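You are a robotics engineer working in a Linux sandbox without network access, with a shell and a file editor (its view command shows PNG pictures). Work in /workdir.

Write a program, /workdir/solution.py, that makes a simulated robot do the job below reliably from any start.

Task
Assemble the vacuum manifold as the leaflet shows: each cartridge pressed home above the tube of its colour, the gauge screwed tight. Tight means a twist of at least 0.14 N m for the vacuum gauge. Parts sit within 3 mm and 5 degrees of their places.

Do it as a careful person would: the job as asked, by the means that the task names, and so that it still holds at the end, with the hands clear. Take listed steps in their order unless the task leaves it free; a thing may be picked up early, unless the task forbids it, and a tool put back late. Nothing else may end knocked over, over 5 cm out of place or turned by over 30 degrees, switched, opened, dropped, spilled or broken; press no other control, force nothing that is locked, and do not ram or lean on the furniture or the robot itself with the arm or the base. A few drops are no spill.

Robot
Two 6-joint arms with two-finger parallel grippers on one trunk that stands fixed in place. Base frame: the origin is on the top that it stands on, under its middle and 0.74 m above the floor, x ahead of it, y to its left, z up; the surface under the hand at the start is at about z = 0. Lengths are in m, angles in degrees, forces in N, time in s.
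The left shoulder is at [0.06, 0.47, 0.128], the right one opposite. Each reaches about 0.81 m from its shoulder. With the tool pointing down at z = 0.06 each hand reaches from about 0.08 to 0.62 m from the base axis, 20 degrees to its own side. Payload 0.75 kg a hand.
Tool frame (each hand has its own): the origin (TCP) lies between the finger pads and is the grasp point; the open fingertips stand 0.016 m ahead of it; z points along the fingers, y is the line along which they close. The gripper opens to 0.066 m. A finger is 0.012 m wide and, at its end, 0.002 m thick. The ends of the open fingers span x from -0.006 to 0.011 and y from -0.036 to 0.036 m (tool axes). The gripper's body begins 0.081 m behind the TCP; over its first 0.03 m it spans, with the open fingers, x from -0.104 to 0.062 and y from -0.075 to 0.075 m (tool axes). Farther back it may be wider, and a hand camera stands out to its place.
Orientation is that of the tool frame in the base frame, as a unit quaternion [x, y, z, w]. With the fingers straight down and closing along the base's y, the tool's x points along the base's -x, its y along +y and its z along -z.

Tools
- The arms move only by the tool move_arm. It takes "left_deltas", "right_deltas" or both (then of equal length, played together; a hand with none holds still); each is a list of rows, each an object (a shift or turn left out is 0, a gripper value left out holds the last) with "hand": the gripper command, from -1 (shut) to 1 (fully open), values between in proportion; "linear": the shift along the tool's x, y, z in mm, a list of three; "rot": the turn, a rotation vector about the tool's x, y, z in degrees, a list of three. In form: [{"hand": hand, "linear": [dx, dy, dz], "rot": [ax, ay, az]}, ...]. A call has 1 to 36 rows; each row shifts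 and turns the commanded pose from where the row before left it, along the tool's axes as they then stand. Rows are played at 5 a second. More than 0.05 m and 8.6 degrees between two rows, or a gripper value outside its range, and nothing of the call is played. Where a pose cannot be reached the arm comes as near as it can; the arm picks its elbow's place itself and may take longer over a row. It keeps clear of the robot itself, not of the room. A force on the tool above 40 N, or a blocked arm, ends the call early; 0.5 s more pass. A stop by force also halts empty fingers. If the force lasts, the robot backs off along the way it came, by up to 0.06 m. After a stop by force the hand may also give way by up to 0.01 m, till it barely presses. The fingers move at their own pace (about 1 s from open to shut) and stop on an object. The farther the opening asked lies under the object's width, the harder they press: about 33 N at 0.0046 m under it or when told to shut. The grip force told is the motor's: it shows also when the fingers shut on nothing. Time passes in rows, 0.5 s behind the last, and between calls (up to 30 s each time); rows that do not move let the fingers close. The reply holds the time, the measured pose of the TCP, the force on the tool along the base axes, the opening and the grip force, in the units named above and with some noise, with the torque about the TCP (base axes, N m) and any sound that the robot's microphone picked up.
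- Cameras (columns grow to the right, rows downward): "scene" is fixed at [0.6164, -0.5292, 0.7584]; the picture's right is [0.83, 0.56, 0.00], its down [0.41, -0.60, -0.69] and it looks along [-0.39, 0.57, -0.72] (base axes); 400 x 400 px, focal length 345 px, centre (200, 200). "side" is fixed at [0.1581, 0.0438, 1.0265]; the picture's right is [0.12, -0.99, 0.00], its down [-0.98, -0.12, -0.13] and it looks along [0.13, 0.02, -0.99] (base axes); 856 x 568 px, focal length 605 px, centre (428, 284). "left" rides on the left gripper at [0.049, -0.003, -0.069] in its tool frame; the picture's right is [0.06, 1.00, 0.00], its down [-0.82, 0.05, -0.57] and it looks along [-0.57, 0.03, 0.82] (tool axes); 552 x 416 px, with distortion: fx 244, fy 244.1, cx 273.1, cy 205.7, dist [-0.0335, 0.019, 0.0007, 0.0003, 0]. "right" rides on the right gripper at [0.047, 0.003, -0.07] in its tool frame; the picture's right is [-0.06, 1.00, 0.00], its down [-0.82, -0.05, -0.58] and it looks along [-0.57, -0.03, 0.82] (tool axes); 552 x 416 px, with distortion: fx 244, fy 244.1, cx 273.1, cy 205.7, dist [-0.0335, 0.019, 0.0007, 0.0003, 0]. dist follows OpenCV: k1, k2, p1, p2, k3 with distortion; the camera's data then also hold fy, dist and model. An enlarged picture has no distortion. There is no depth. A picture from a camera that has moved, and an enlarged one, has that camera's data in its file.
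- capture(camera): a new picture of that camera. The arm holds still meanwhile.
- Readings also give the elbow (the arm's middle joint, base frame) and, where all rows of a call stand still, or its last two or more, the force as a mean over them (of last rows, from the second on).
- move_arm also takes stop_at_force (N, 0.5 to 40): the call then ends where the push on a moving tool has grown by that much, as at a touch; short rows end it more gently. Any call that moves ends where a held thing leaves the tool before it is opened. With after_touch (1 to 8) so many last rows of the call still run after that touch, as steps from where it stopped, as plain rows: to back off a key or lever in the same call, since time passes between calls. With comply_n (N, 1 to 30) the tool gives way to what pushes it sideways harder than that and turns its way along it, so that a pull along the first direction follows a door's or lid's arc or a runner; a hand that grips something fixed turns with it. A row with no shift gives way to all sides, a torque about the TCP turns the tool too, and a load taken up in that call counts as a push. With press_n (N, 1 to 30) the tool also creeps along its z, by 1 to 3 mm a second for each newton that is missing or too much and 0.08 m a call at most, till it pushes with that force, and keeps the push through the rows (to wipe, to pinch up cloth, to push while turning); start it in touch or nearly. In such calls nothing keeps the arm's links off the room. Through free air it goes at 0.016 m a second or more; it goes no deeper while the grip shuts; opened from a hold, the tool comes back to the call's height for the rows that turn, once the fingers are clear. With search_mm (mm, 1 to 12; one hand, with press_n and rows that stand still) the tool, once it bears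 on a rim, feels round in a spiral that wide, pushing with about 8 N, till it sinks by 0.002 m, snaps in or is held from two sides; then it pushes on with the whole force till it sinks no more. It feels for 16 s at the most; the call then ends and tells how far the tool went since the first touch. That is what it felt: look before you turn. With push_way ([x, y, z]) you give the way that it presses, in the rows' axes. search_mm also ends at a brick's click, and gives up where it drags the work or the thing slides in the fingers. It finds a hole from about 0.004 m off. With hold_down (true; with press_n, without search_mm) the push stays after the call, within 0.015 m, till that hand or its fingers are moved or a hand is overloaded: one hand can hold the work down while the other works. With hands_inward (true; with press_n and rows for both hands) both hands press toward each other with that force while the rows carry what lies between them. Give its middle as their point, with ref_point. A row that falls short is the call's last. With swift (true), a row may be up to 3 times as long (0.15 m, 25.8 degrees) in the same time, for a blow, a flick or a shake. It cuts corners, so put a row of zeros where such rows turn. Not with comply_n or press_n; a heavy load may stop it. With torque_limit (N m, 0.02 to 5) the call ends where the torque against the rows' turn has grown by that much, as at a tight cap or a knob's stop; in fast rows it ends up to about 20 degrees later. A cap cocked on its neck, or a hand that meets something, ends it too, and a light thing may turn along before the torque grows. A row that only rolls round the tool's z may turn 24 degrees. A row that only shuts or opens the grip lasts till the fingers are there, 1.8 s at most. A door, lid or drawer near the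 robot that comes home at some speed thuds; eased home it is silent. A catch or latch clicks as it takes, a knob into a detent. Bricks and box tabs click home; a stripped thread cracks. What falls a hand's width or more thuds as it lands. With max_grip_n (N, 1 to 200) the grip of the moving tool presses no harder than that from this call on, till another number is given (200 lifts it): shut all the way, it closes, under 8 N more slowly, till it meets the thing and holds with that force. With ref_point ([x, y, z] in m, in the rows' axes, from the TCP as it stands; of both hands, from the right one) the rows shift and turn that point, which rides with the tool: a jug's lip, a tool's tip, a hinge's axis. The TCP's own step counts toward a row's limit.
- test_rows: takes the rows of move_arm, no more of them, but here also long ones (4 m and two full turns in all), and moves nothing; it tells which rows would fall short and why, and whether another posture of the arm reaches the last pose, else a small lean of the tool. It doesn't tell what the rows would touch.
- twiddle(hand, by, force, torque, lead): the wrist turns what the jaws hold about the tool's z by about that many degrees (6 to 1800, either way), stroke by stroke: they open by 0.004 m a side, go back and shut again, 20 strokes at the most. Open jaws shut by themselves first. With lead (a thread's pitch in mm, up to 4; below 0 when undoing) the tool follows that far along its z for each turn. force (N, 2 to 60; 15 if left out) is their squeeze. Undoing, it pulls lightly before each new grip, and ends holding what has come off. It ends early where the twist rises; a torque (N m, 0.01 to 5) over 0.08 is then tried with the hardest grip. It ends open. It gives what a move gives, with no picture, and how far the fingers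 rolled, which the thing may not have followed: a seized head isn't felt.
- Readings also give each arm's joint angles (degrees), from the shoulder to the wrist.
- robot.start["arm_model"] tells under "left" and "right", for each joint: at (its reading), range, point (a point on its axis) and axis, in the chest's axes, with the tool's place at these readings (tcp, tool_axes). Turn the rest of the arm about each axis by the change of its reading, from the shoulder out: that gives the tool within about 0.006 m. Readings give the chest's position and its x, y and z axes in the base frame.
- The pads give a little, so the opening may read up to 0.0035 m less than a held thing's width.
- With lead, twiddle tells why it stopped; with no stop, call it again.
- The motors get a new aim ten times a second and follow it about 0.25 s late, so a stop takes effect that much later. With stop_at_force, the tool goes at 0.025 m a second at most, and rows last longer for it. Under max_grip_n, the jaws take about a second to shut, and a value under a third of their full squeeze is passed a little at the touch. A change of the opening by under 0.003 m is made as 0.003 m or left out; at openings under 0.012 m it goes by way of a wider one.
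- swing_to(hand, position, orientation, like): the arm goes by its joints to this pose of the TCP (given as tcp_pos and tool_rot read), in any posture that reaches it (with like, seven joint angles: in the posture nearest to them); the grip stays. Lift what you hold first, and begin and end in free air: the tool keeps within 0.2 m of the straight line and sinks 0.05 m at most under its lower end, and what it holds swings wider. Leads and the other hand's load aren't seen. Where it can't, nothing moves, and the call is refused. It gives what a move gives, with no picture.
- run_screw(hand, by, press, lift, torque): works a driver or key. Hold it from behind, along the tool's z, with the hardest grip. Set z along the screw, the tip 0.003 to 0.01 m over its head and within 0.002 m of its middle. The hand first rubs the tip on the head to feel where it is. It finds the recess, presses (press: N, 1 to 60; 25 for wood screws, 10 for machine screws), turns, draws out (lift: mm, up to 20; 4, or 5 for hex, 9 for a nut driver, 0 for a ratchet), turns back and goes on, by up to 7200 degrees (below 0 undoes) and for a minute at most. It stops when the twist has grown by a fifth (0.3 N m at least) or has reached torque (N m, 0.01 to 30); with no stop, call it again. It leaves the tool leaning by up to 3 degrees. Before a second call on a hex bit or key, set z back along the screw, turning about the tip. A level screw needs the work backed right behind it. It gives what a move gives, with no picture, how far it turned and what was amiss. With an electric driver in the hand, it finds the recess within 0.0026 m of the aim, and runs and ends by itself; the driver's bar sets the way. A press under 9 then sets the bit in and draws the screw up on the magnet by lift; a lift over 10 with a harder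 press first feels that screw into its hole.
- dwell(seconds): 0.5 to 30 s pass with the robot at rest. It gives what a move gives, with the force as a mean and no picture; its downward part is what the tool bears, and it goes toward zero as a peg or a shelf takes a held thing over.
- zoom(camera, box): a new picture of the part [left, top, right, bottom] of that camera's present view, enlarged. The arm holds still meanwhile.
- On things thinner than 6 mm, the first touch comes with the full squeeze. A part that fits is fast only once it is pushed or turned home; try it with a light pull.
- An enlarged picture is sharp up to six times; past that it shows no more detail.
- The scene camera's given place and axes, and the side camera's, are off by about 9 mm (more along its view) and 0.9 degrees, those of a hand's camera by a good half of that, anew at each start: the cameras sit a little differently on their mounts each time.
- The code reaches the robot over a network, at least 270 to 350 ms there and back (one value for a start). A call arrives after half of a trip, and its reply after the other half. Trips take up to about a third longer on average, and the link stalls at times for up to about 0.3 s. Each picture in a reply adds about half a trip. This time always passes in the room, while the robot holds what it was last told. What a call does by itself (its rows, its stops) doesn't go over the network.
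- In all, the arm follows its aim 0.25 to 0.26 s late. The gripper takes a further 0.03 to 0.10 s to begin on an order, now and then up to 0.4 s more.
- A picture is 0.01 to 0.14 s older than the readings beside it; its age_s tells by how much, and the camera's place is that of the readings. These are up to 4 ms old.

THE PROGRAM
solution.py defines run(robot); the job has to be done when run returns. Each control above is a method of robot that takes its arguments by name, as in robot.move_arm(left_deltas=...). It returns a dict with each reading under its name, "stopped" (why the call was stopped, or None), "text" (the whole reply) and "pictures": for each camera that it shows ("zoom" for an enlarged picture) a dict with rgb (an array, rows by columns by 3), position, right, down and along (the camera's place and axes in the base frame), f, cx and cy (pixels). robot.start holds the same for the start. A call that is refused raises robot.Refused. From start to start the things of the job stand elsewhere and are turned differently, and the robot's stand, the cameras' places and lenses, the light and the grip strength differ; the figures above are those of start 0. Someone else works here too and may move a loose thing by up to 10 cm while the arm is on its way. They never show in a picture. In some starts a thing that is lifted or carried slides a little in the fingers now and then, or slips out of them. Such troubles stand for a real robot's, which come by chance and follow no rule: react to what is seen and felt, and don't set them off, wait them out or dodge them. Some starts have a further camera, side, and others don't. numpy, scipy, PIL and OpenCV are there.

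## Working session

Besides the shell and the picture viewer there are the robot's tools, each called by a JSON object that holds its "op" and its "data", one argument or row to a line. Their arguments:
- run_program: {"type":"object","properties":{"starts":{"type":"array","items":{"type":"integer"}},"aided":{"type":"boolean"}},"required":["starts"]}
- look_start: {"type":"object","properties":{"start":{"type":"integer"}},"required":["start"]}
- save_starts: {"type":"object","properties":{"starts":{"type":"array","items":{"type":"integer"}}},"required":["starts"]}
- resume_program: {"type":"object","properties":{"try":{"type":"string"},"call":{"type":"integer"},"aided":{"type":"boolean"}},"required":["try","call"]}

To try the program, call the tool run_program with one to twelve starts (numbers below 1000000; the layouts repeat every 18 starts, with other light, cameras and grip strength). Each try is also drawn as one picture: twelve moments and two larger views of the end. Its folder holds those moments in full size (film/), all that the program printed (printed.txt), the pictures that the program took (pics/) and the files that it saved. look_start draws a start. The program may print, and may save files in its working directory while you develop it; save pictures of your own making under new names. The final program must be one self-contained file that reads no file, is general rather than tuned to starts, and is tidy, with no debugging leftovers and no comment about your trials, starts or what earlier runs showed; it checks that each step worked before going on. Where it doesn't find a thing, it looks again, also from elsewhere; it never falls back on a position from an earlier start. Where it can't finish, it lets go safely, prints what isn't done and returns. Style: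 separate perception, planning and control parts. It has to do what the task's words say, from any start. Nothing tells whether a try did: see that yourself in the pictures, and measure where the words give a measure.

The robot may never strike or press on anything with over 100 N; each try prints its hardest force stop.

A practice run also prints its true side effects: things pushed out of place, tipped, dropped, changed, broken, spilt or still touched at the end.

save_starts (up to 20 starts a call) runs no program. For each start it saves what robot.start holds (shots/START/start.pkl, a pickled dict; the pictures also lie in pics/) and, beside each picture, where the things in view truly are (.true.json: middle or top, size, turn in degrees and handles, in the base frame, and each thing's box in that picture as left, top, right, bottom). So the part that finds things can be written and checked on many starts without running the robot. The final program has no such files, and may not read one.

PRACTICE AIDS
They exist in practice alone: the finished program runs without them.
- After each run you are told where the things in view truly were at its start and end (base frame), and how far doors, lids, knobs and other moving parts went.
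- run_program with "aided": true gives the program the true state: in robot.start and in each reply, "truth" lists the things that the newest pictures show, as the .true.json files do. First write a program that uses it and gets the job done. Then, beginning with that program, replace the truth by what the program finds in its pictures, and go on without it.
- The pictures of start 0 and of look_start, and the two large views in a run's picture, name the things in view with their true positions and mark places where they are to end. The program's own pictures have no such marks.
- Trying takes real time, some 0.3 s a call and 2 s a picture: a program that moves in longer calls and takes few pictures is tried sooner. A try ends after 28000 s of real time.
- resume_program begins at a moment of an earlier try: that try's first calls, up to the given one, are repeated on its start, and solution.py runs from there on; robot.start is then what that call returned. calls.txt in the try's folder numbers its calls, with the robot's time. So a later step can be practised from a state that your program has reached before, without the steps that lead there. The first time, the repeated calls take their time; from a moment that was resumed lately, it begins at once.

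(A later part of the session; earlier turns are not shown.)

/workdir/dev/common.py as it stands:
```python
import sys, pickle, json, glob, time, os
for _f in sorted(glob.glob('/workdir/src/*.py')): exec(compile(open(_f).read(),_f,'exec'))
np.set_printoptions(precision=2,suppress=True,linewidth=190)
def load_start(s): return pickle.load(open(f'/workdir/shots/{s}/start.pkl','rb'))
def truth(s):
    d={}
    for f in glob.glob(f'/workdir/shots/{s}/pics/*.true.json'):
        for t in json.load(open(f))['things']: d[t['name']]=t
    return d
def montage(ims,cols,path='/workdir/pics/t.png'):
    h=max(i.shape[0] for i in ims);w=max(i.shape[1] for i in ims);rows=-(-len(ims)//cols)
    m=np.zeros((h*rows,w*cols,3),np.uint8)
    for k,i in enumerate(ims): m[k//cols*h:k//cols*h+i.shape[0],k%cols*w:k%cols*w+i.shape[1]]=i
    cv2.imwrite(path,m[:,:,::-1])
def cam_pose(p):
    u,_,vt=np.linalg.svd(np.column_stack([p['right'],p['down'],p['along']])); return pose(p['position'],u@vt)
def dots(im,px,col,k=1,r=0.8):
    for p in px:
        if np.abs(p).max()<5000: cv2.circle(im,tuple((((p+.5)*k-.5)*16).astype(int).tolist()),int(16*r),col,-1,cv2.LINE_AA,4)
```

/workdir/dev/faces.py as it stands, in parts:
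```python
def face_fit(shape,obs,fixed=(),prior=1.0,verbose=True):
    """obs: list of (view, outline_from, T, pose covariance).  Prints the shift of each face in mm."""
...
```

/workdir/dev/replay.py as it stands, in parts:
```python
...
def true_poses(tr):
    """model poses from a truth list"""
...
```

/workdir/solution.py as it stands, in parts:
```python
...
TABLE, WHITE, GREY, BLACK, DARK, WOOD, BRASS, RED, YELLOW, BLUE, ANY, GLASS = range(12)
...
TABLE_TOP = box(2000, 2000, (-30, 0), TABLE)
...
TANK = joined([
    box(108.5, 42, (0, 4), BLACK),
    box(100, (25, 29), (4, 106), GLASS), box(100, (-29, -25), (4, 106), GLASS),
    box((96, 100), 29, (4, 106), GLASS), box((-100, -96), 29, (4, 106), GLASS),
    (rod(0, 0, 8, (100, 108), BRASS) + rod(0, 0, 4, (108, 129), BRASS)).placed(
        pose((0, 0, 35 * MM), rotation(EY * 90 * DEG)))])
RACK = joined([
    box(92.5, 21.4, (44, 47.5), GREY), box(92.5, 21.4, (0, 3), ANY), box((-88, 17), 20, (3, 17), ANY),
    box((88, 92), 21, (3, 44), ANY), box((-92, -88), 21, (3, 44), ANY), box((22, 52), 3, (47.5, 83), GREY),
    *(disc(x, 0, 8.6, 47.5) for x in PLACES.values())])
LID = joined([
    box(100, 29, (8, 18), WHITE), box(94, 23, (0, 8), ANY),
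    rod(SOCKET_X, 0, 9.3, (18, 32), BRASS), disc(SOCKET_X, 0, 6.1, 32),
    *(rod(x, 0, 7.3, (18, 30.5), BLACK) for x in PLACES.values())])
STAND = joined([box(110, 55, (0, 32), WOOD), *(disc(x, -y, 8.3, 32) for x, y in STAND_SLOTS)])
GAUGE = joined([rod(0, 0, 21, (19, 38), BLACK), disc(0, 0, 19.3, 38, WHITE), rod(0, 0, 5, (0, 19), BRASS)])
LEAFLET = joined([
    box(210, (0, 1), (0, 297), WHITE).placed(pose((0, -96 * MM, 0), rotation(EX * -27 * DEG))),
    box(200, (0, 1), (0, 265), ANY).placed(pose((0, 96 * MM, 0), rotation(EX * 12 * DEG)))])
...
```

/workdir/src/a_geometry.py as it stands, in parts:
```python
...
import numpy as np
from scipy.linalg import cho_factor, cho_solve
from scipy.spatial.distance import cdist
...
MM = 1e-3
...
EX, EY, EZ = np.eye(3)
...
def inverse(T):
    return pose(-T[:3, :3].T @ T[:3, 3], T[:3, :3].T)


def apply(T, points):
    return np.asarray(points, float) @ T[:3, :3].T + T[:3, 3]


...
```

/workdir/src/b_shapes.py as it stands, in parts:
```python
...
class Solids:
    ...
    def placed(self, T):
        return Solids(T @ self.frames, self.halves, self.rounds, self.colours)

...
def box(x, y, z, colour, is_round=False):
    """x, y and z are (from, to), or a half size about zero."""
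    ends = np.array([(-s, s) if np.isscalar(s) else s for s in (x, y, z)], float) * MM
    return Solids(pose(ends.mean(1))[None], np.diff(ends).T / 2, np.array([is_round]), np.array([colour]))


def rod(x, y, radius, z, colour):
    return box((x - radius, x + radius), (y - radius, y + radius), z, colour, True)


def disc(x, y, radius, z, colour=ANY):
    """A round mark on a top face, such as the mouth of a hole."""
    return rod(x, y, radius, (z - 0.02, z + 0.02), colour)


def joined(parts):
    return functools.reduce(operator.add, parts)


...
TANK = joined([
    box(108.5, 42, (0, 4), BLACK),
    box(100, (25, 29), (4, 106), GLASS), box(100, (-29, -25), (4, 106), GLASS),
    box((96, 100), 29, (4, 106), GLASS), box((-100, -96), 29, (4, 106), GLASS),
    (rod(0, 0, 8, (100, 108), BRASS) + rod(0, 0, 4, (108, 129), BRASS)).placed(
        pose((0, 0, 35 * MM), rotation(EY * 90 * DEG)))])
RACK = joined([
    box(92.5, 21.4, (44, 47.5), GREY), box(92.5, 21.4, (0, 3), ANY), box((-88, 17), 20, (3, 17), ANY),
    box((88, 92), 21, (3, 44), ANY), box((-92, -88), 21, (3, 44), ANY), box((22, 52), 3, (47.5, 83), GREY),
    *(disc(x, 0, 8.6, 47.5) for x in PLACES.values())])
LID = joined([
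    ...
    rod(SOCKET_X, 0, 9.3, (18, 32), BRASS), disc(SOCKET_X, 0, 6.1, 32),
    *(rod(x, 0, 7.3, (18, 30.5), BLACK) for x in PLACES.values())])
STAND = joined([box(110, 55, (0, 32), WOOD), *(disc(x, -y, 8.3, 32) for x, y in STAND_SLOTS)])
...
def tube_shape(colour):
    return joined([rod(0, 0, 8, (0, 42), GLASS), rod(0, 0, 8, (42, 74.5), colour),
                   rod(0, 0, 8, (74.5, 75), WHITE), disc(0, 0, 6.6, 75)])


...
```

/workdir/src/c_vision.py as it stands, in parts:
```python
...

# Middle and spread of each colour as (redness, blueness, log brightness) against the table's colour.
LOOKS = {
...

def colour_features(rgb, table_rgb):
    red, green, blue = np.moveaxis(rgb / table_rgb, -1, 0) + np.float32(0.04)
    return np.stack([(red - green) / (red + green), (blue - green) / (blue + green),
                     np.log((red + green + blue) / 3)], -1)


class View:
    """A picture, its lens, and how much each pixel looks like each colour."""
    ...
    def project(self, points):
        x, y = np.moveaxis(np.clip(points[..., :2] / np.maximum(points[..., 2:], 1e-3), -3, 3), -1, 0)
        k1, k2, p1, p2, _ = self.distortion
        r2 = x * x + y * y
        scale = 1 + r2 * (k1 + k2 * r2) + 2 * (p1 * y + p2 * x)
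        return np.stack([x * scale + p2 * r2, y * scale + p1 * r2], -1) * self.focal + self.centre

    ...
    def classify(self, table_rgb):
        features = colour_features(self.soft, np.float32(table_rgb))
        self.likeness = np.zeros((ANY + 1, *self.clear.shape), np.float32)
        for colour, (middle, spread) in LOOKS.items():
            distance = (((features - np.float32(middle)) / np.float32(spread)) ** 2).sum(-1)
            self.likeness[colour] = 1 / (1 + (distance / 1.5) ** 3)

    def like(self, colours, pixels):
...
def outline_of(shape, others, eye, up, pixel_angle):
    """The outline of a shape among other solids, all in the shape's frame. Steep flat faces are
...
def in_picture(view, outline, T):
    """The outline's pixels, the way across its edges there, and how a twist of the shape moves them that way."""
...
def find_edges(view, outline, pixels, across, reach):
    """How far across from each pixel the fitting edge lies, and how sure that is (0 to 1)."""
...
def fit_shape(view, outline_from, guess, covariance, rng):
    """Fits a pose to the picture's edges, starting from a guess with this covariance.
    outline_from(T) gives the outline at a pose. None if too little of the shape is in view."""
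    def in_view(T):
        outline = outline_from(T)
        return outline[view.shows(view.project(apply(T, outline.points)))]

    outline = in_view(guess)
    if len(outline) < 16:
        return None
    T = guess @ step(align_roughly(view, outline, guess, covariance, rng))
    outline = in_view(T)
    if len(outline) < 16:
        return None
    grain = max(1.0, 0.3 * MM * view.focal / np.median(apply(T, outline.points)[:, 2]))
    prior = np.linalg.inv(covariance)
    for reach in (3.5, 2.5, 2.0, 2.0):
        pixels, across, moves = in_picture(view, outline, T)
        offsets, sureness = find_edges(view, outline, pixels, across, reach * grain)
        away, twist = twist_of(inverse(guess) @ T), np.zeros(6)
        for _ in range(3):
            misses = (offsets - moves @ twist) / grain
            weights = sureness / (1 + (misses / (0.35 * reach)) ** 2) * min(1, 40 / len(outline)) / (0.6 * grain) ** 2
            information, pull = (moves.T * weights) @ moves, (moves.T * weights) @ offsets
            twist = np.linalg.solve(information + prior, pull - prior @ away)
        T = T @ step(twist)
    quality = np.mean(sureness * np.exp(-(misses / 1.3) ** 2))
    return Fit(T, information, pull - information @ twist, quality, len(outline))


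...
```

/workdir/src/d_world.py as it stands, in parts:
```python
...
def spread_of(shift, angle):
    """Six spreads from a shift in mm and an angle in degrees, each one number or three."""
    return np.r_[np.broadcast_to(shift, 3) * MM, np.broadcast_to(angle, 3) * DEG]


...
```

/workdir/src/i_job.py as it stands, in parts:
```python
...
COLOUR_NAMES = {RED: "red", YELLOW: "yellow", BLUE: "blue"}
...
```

View /workdir/pics/t.png

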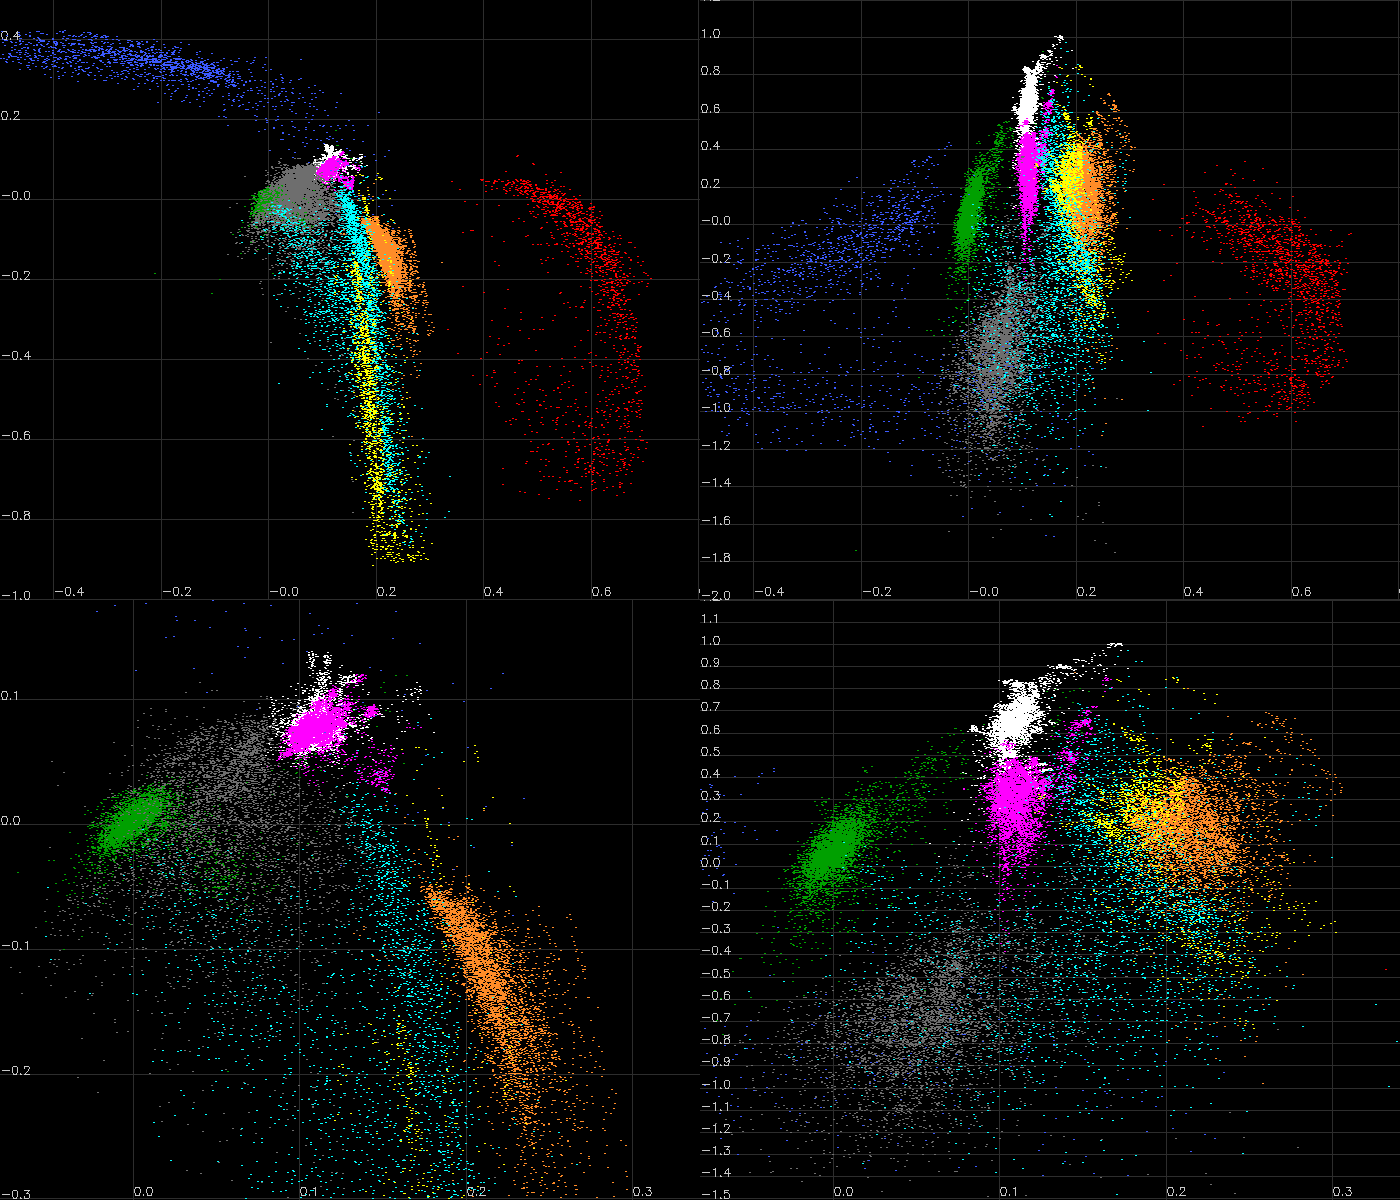

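```bash
cd /workdir && python3 - <<'EOF'
p='/workdir/src/c_vision.py'; s=open(p).read()
a=s.index("# Middle and spread of each colour"); b=s.index("def colour_features")
s=s[:a]+'''# How each colour looks in sun, light and shade: middle and spread of its redness, blueness and
# log brightness, all against the table's colour.
LOOKS = [
    (TABLE, (0.00, 0.00, 0.03), (0.030, 0.040, 0.35)), (TABLE, (0.05, -0.025, 0.38), (0.035, 0.045, 0.28)),
    (TABLE, (-0.03, -0.06, -0.35), (0.035, 0.080, 0.30)),
    (WHITE, (0.105, 0.075, 0.60), (0.04, 0.05, 0.35)), (WHITE, (0.15, 0.08, 0.85), (0.04, 0.07, 0.30)),
    (WHITE, (0.085, 0.03, 0.15), (0.035, 0.06, 0.35)),
    (GREY, (0.11, 0.075, 0.22), (0.035, 0.045, 0.40)), (GREY, (0.15, 0.05, 0.55), (0.035, 0.06, 0.35)),
    (GREY, (0.11, 0.03, -0.20), (0.035, 0.05, 0.30)),
    (BLACK, (0.06, 0.01, -0.78), (0.07, 0.10, 0.45)), (BLACK, (0.08, -0.25, -1.60), (0.18, 0.40, 0.60)),
    (DARK, (0.00, -0.20, -2.00), (0.50, 0.80, 1.00)),
    (WOOD, (0.215, -0.13, 0.18), (0.06, 0.11, 0.45)), (WOOD, (0.24, -0.40, -0.30), (0.08, 0.25, 0.40)),
    (BRASS, (0.16, -0.14, 0.25), (0.06, 0.13, 0.50)), (BRASS, (0.19, -0.50, -0.30), (0.10, 0.35, 0.60)),
    (RED, (0.55, -0.05, -0.10), (0.20, 0.20, 0.60)), (RED, (0.58, -0.50, -0.65), (0.22, 0.35, 0.60)),
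    (YELLOW, (0.18, -0.35, 0.25), (0.05, 0.22, 0.40)), (YELLOW, (0.22, -0.70, -0.10), (0.08, 0.28, 0.60)),
    (BLUE, (-0.15, 0.32, -0.10), (0.20, 0.12, 0.55)), (BLUE, (-0.35, 0.35, -0.70), (0.35, 0.15, 0.70))]


'''+s[b:]
s=s.replace("""        features = colour_features(self.soft, np.float32(table_rgb))
        self.likeness = np.zeros((ANY + 1, *self.clear.shape), np.float32)
        for colour, (middle, spread) in LOOKS.items():
            distance = (((features - np.float32(middle)) / np.float32(spread)) ** 2).sum(-1)
            self.likeness[colour] = 1 / (1 + (distance / 1.5) ** 3)
""","""        features = np.moveaxis(colour_features(self.soft, np.float32(table_rgb)), -1, 0).copy()
        self.likeness = np.zeros((ANY + 1, *self.clear.shape), np.float32)
        for colour, middle, spread in LOOKS:
            far = sum(((feature - m) / s) ** 2 for feature, m, s in zip(features, middle, spread)) / 1.5
            self.likeness[colour] = np.maximum(self.likeness[colour], 1 / (1 + far * far * far))
""")
open(p,'w').write(s)
EOF
cat > dev/u9.py <<'EOF'
exec(open('/workdir/dev/replay.py').read()); exec(open('/workdir/dev/faces.py').read())
tp=true_poses(truth(0).values()); rng=np.random.default_rng(0)
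def table_of(v):
    rgb=v.soft[::8,::8].reshape(-1,3)+1; rgb=rgb[rgb[:,1]>0.4*np.percentile(rgb[:,1],80)]; g=rgb[:,1]/rgb[:,0]
    t=np.median(rgb[g>=np.percentile(g,93)],0)
    for _ in range(3): t=np.median(rgb[(np.abs(colour_features(rgb,t))<(.05,.08,.6)).all(1)],0)
    return t
E=[]
for r in ('004','005'):
    d=pickle.load(open(f'/workdir/runs/{r}_start0/calib.pkl','rb')); E+=d['log'] if isinstance(d,dict) else d
S=dict(tank=TANK,rack=RACK,lid=LID,stand=STAND,gauge=GAUGE,leaflet=LEAFLET,**{n+' tube':tube_shape(c) for c,n in COLOUR_NAMES.items()})
FIX=dict(tank=[('x',108.5),('x',-108.5)],rack=[('x',92.5),('x',-92.5)],lid=[('x',100.0),('x',-100.0),('z',18.0)],stand=[('x',110.0),('x',-110.0),('z',32.0)],gauge=[(0,'r'),('z',38.0)])
FIX['rack'].append(('z',83.0)); FIX['tank'].append(('z',0.0))
for name in sys.argv[1:]:
    obs=[];ims=[]
    for e in E:
        if e['name'].split()[-1]!=name: continue
        v=View(e['zoom']); v.classify(table_of(v)); C=cam_pose(e['zoom']); sh=S[name]; pl=tp[name]
        others=joined([TABLE_TOP]+[S[k].placed(tp[k]) for k in S if k!=name]).placed(inverse(pl))
        of=lambda T,sh=sh,others=others,v=v:outline_of(sh,others,inverse(T)[:3,3],EZ,1/v.focal)
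        T=inverse(C)@pl; best=None
        for k in range(4):
            f=fit_shape(v,of,T,np.diag(spread_of((12,12,5),(1.5,1.5,3))**2),rng)
            if f and (best is None or f.quality>best.quality): best=f
        if best is None: continue
        f=fit_shape(v,of,best.T,np.diag(spread_of(3,1.5)**2),rng); T=f.T
        print('%.2f'%f.quality,end=' ')
        if f.quality>0.3: obs.append((v,of,T,np.diag(spread_of(10,5)**2)))
        im=v.rgb.copy(); o=of(T); px,ac,_=in_picture(v,o,T); off,su=find_edges(v,o,px,ac,2.); good=(su>.5)&(np.abs(off)<1)
        dots(im,px[good],(0,255,255),1,1); dots(im,px[~good],(255,0,255),1,1); ims.append(im)
    print(name); face_fit(sh,obs,FIX[name]); montage(ims[:12],3,f'pics/{name}.png')
EOF
python3 dev/u9.py tank rack lid stand gauge
```

```text
0.79 0.58 0.70 0.64 0.67 0.55 0.62 0.75 0.84 0.62 0.61 0.67 0.67 0.71 0.66 0.61 tank
  x=-108.5               -0.00 +-0.03  n=306 sure=0.75
  x=108.5                +0.00 +-0.03  n=358 sure=0.66
  y=-42.0                +0.20 +-0.15  n=958 sure=0.70
  y=42.0                 +0.45 +-0.12  n=1119 sure=0.91
  z=0.0                  +0.00 +-0.03  n=706 sure=0.84
  z=100.0(lying)         -0.04 +-0.19  n=87 sure=0.33
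  z=108.0(lying)         +0.34 +-0.18  n=93 sure=0.41
  z=129.0(lying)         -0.87 +-0.29  n=97 sure=0.48
  z=4.0                  -3.05 +-0.23  n=1999 sure=0.77
  solid 5 r=8.00         +0.49 +-0.13  n=209 sure=0.34
  solid 6 r=4.00         +0.35 +-0.08  n=223 sure=0.50
  rms px 0.21258903314868202
0.85 0.70 0.63 0.65 0.77 0.89 0.85 0.54 rack
  x=-88.0                -0.05 +-0.99  n=6 sure=0.52
  x=-92.0                +0.00 +-1.00  n=3 sure=0.02
  x=-92.5                +0.00 +-0.03  n=107 sure=0.86
  x=22.0                 +0.28 +-0.14  n=73 sure=0.97
  x=52.0                 -0.32 +-0.12  n=100 sure=0.83
  x=92.0                 -0.40 +-0.36  n=3 sure=0.99
  x=92.5                 -0.00 +-0.03  n=129 sure=0.89
  y=-21.0                +0.03 +-1.00  n=3 sure=0.99
  y=-21.4                +0.04 +-0.08  n=384 sure=0.81
  y=-3.0                 -1.34 +-0.14  n=110 sure=0.81
  y=20.0                 +0.42 +-0.52  n=3 sure=0.96
  y=21.0                 -0.01 +-0.94  n=6 sure=0.05
  y=21.4                 +0.17 +-0.08  n=520 sure=0.93
  y=3.0                  -0.01 +-0.10  n=232 sure=0.88
  z=44.0                 +0.57 +-0.85  n=86 sure=0.88
  z=47.5                 -0.22 +-0.18  n=1508 sure=0.88
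  z=83.0                 -0.00 +-0.03  n=146 sure=0.83
  solid 6 r=8.60         -0.21 +-0.08  n=129 sure=0.89
  solid 7 r=8.60         -0.13 +-0.07  n=129 sure=0.85
  solid 8 r=8.60         -0.06 +-0.07  n=117 sure=0.83
  rms px 0.3554613122851201
0.86 0.76 0.92 0.71 0.90 0.89 0.76 0.78 0.88 lid
  x=-100.0               +0.01 +-0.03  n=139 sure=0.99
  x=100.0                -0.01 +-0.03  n=145 sure=0.85
  y=-29.0                -0.09 +-0.05  n=584 sure=0.92
  y=29.0                 -0.27 +-0.06  n=526 sure=0.92
  z=18.0                 -0.00 +-0.03  n=1556 sure=0.91
  z=30.5                 +0.26 +-0.19  n=247 sure=0.85
  z=32.0                 +0.72 +-0.19  n=216 sure=0.81
  z=8.0                  +0.11 +-0.99  n=57 sure=0.82
  solid 2 r=9.30         -0.08 +-0.05  n=227 sure=0.82
  solid 3 r=6.10         -0.06 +-0.06  n=121 sure=0.84
  solid 4 r=7.30         -0.14 +-0.05  n=200 sure=0.89
  solid 5 r=7.30         -0.13 +-0.05  n=202 sure=0.85
  solid 6 r=7.30         -0.10 +-0.05  n=190 sure=0.80
  rms px 0.23179128370859378
0.89 0.93 0.90 0.86 0.81 0.94 0.96 0.94 0.79 stand
  x=-110.0               -0.01 +-0.03  n=232 sure=0.98
  x=110.0                -0.00 +-0.03  n=185 sure=0.87
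  y=-55.0                -0.02 +-0.07  n=507 sure=0.93
  y=55.0                 +0.19 +-0.05  n=491 sure=0.85
  z=32.0                 -0.00 +-0.03  n=1767 sure=0.92
  solid 1 r=8.30         -0.07 +-0.05  n=126 sure=0.98
  solid 2 r=8.30         -0.05 +-0.05  n=126 sure=0.97
  solid 3 r=8.30         +0.01 +-0.05  n=126 sure=0.97
  rms px 0.14607752100067084
0.68 0.12 0.57 gauge
  z=19.0                 -0.42 +-0.31  n=49 sure=0.25
  z=38.0                 +0.00 +-0.03  n=265 sure=0.85
  solid 0 r=21.00        -0.00 +-0.03  n=192 sure=0.67
  solid 1 r=19.30        +0.14 +-0.05  n=146 sure=0.83
  rms px 0.4083444527773666
```

View /workdir/pics/tank.png

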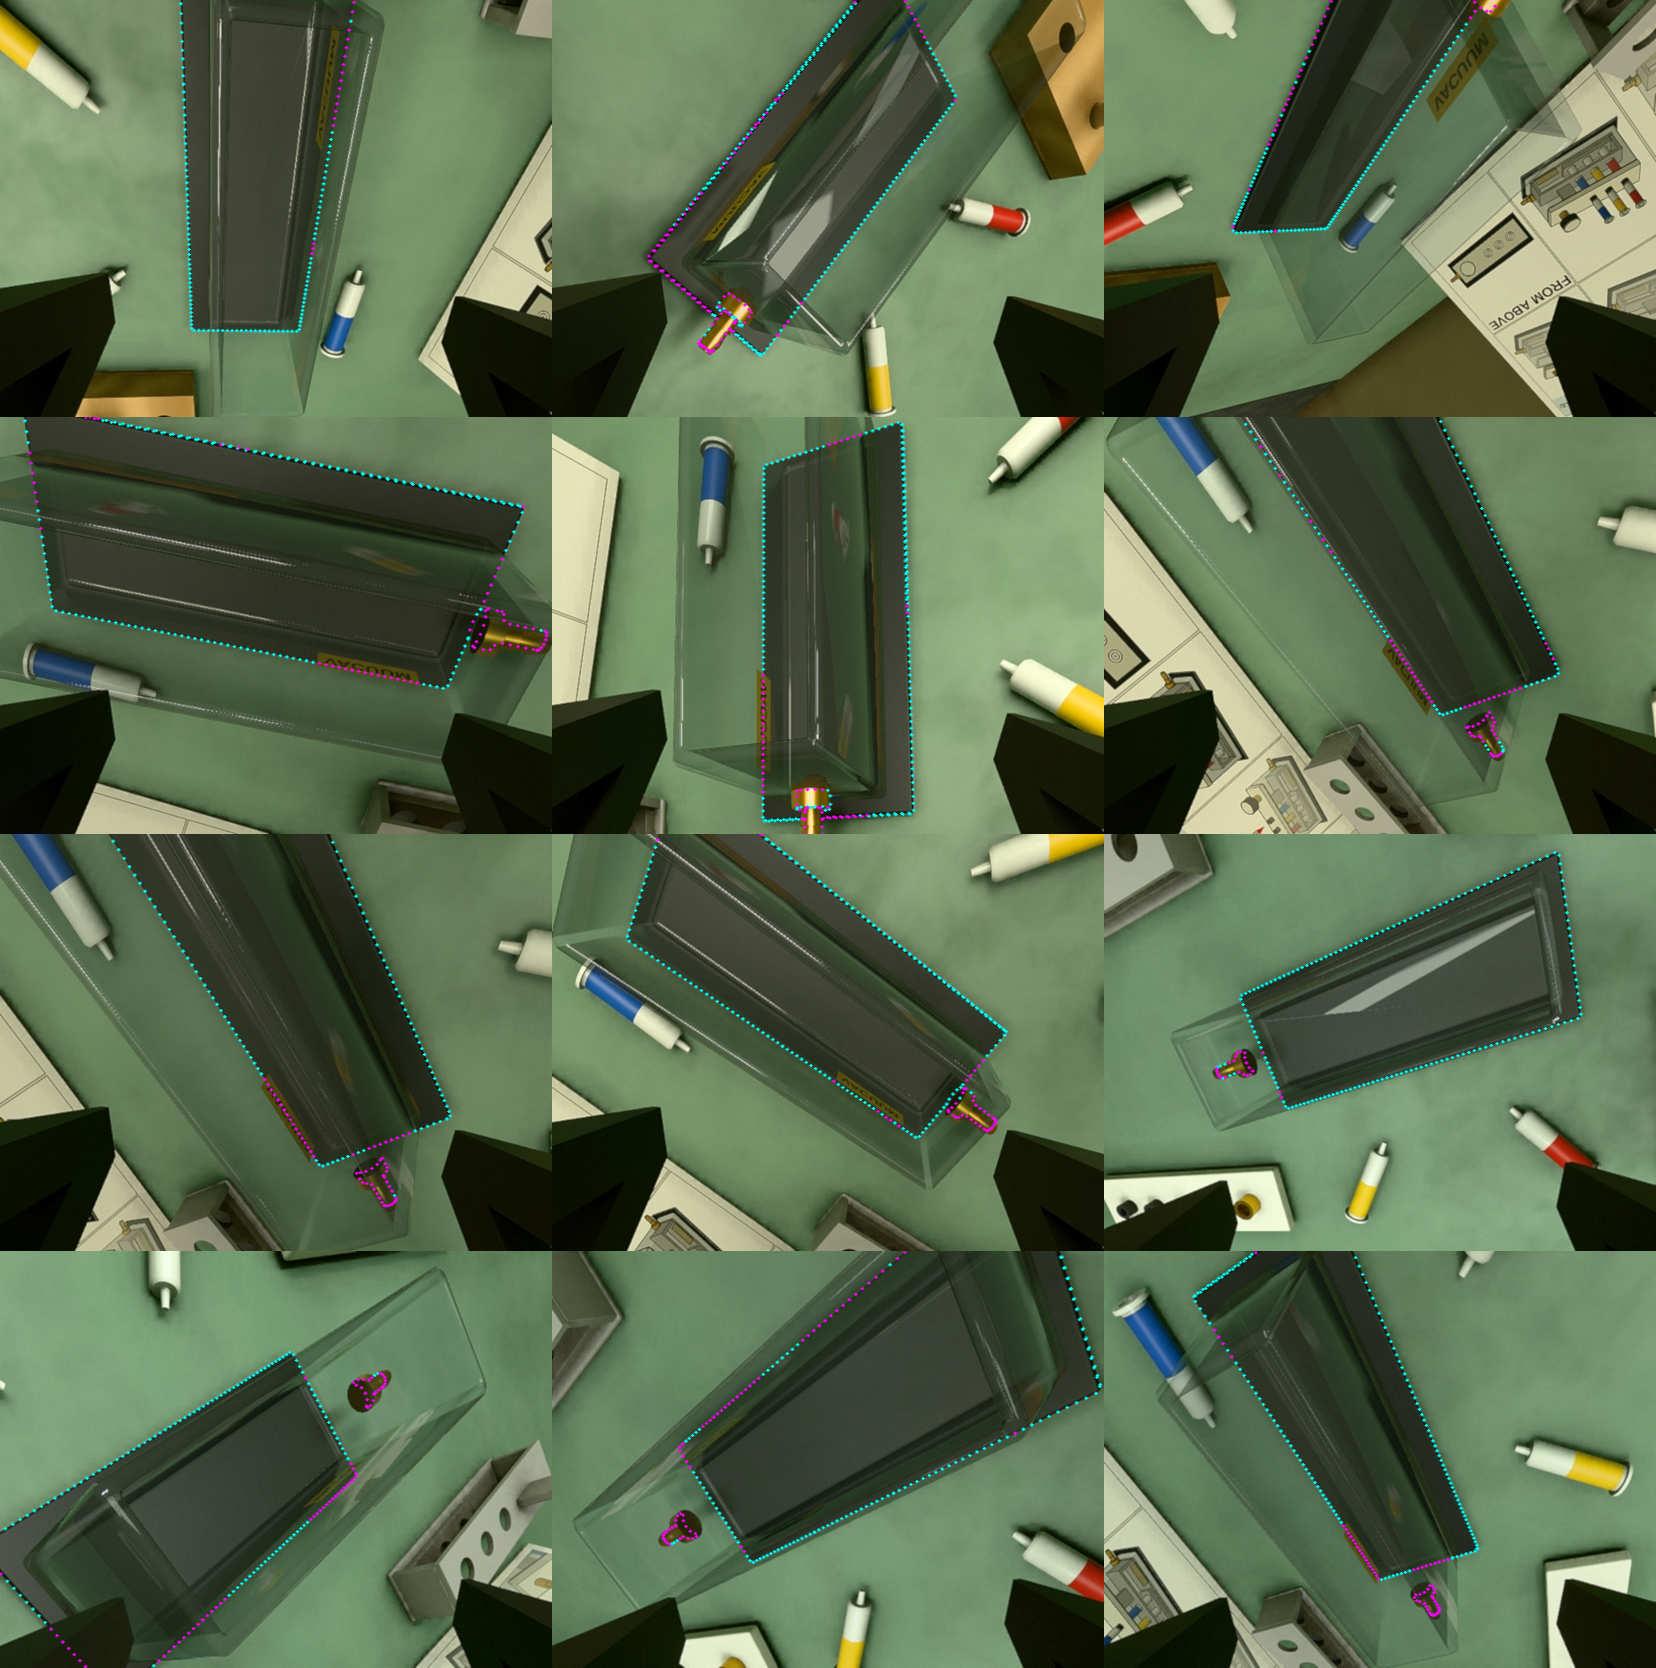

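View /workdir/pics/rack.png

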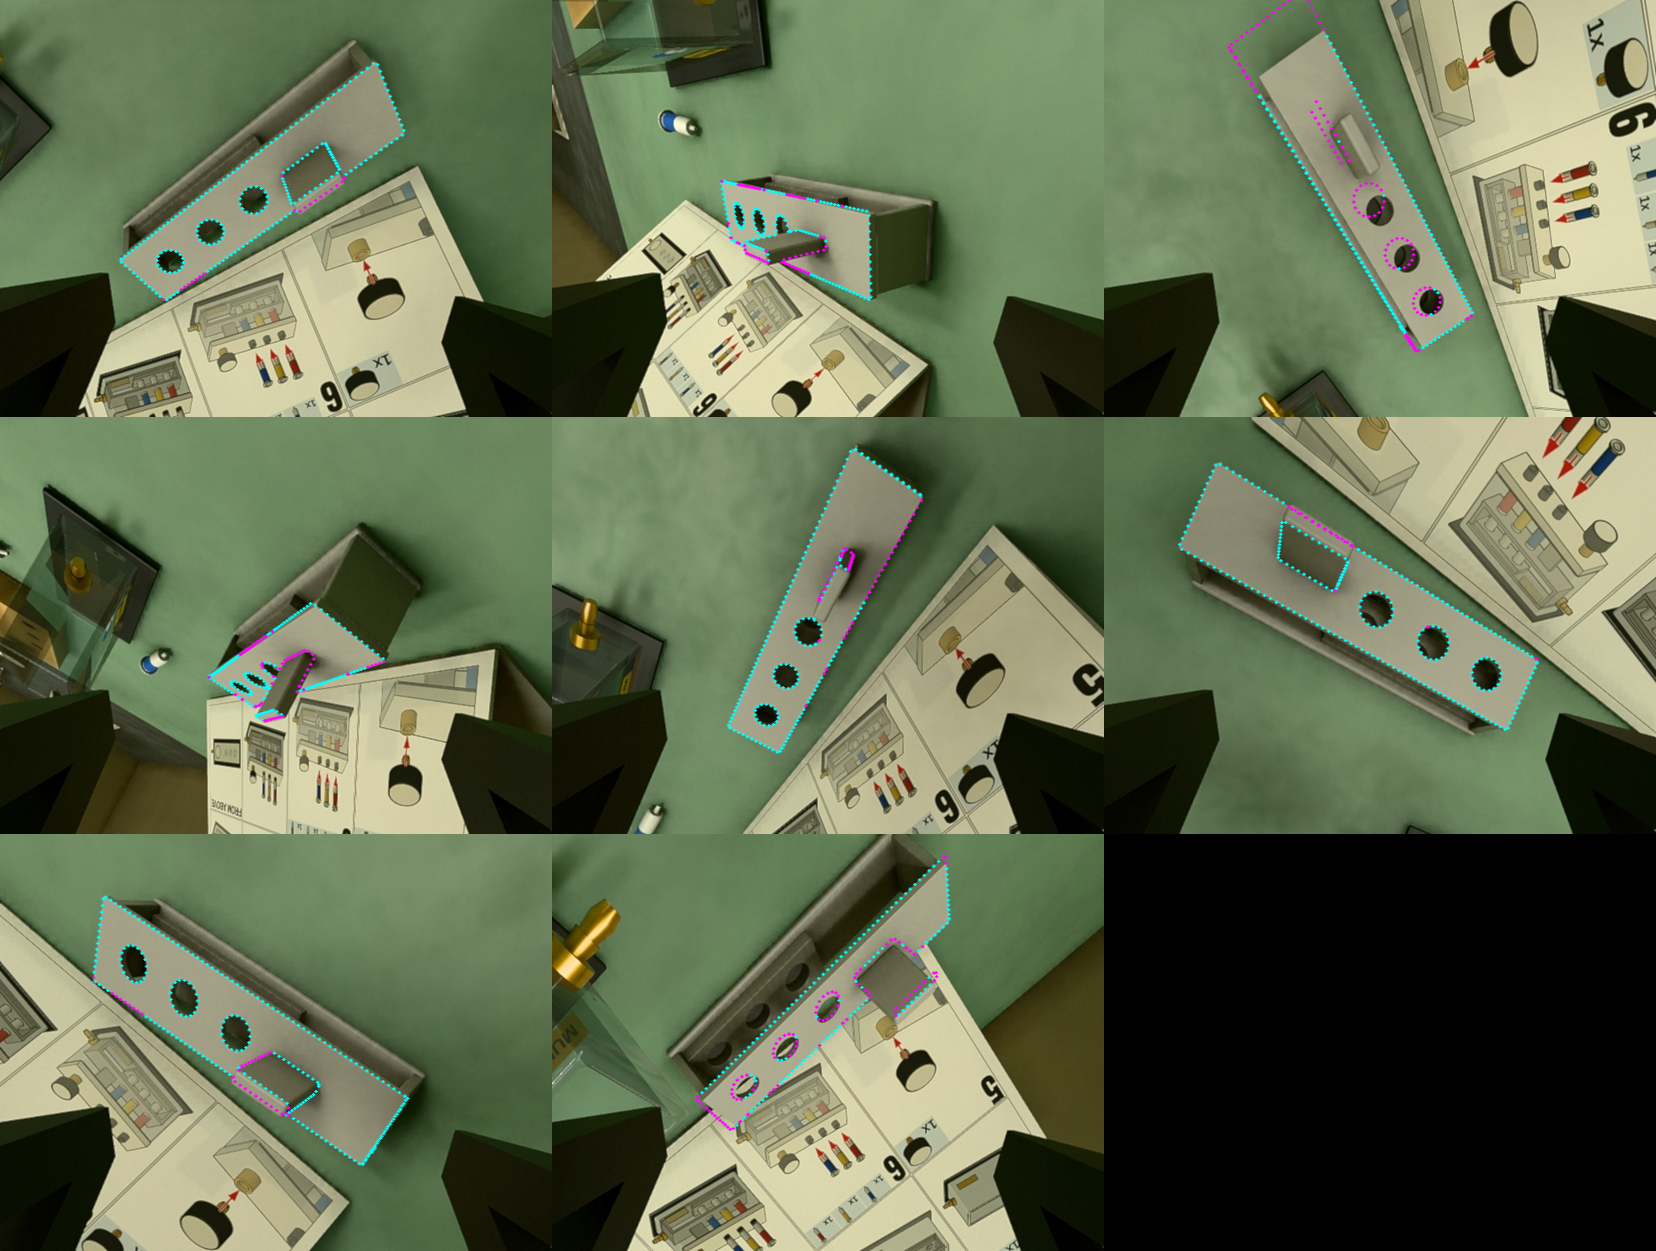

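```bash
cd /workdir && python3 - <<'EOF'
p='/workdir/src/b_shapes.py'; s=open(p).read()
s=s.replace("box(108.5, 42, (0, 4), BLACK)","box(108.5, 42, (0, 1.5), BLACK)")
s=s.replace("(rod(0, 0, 8, (100, 108), BRASS) + rod(0, 0, 4, (108, 129), BRASS))","(rod(0, 0, 8.5, (100, 108.3), BRASS) + rod(0, 0, 4.4, (108.3, 128.5), BRASS))")
s=s.replace("box((22, 52), 3, (47.5, 83), GREY)","box((22, 52), 4, (47.5, 83), GREY)").replace("disc(x, 0, 8.6, 47.5)","disc(x, 0, 8.5, 47.5)").replace("box(92.5, 21.4, (44, 47.5), GREY), box(92.5, 21.4, (0, 3), ANY)","box(92.5, 21.5, (44.5, 47.5), GREY), box(92.5, 21.5, (0, 3), ANY)")
s=s.replace("box((88, 92), 21, (3, 44), ANY), box((-92, -88), 21, (3, 44), ANY)","box((88, 92), 21, (3, 44.5), ANY), box((-92, -88), 21, (3, 44.5), ANY)")
s=s.replace("rod(x, 0, 7.3, (18, 30.5), BLACK)","rod(x, 0, 7.2, (18, 30.5), BLACK)")
open(p,'w').write(s)
p='/workdir/src/c_vision.py'; s=open(p).read()
s=s.replace("""    quality = np.mean(sureness * np.exp(-(misses / 1.3) ** 2))
""","""    matched = sureness * np.exp(-(misses / 1.3) ** 2)
    weakest = eigvalsh((across.T * matched) @ across + np.eye(2), across.T @ across + np.eye(2))[0]
    quality = (matched.mean() + weakest) / 2
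""")
open(p,'w').write(s)
p='/workdir/src/a_geometry.py'; s=open(p).read()
s=s.replace("from scipy.linalg import cho_factor, cho_solve","from scipy.linalg import cho_factor, cho_solve, eigvalsh")
open(p,'w').write(s)
EOF
cat >> dev/u9.py <<'EOF'
if name=='tank':
    # rectified maps of the rim plane, contrast-enhanced
    out=[]
    for v,of,T,_ in obs:
        xs=np.arange(-112,112,0.25)*MM; ys=np.arange(-40,40,0.25)*MM
        X,Y=np.meshgrid(xs,ys); P=np.dstack([X,Y,0*X+float(os.environ.get('Z',106))*MM]); px=v.project(apply(T,P)).astype(np.float32)
        g=cv2.remap(np.log(v.soft.mean(2)+10),px,None,cv2.INTER_LINEAR); g=g-cv2.GaussianBlur(g,(0,0),12)
        im=np.repeat(np.clip(128+700*g,0,255).astype(np.uint8)[...,None],3,2)
        for x in (-100,-94,94,100):
            for y in range(-36,37,12): cv2.circle(im,(int((x+112)*4),int((y+40)*4)),1,(255,0,0),-1)
        for y in (-29,-23,23,29):
            for x in range(-105,106,15): cv2.circle(im,(int((x+112)*4),int((y+40)*4)),1,(255,0,0),-1)
        out.append(im)
    montage([out[i] for i in (1,2,4,6,7,8,9,10,12,13)],2)
EOF
python3 dev/u9.py rack tank | grep -v "^  [xys]"
```

```text
0.81 0.66 0.46 0.64 0.78 0.85 0.78 0.45 rack
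  z=44.5                 +0.22 +-0.87  n=86 sure=0.87
  z=47.5                 -0.11 +-0.19  n=1492 sure=0.88
  z=83.0                 -0.00 +-0.03  n=147 sure=0.89
  rms px 0.36622371943159027
0.77 0.56 0.65 0.57 0.68 0.49 0.56 0.69 0.82 0.60 0.67 0.69 0.54 0.67 0.66 0.58 tank
  z=0.0                  -0.00 +-0.03  n=706 sure=0.84
  z=1.5                  -1.50 +-0.13  n=2251 sure=0.78
  z=100.0(lying)         +0.55 +-0.15  n=85 sure=0.62
  z=108.3(lying)         +0.32 +-0.16  n=89 sure=0.66
  z=128.5(lying)         +0.37 +-0.23  n=92 sure=0.68
  rms px 0.19561205864176293
```

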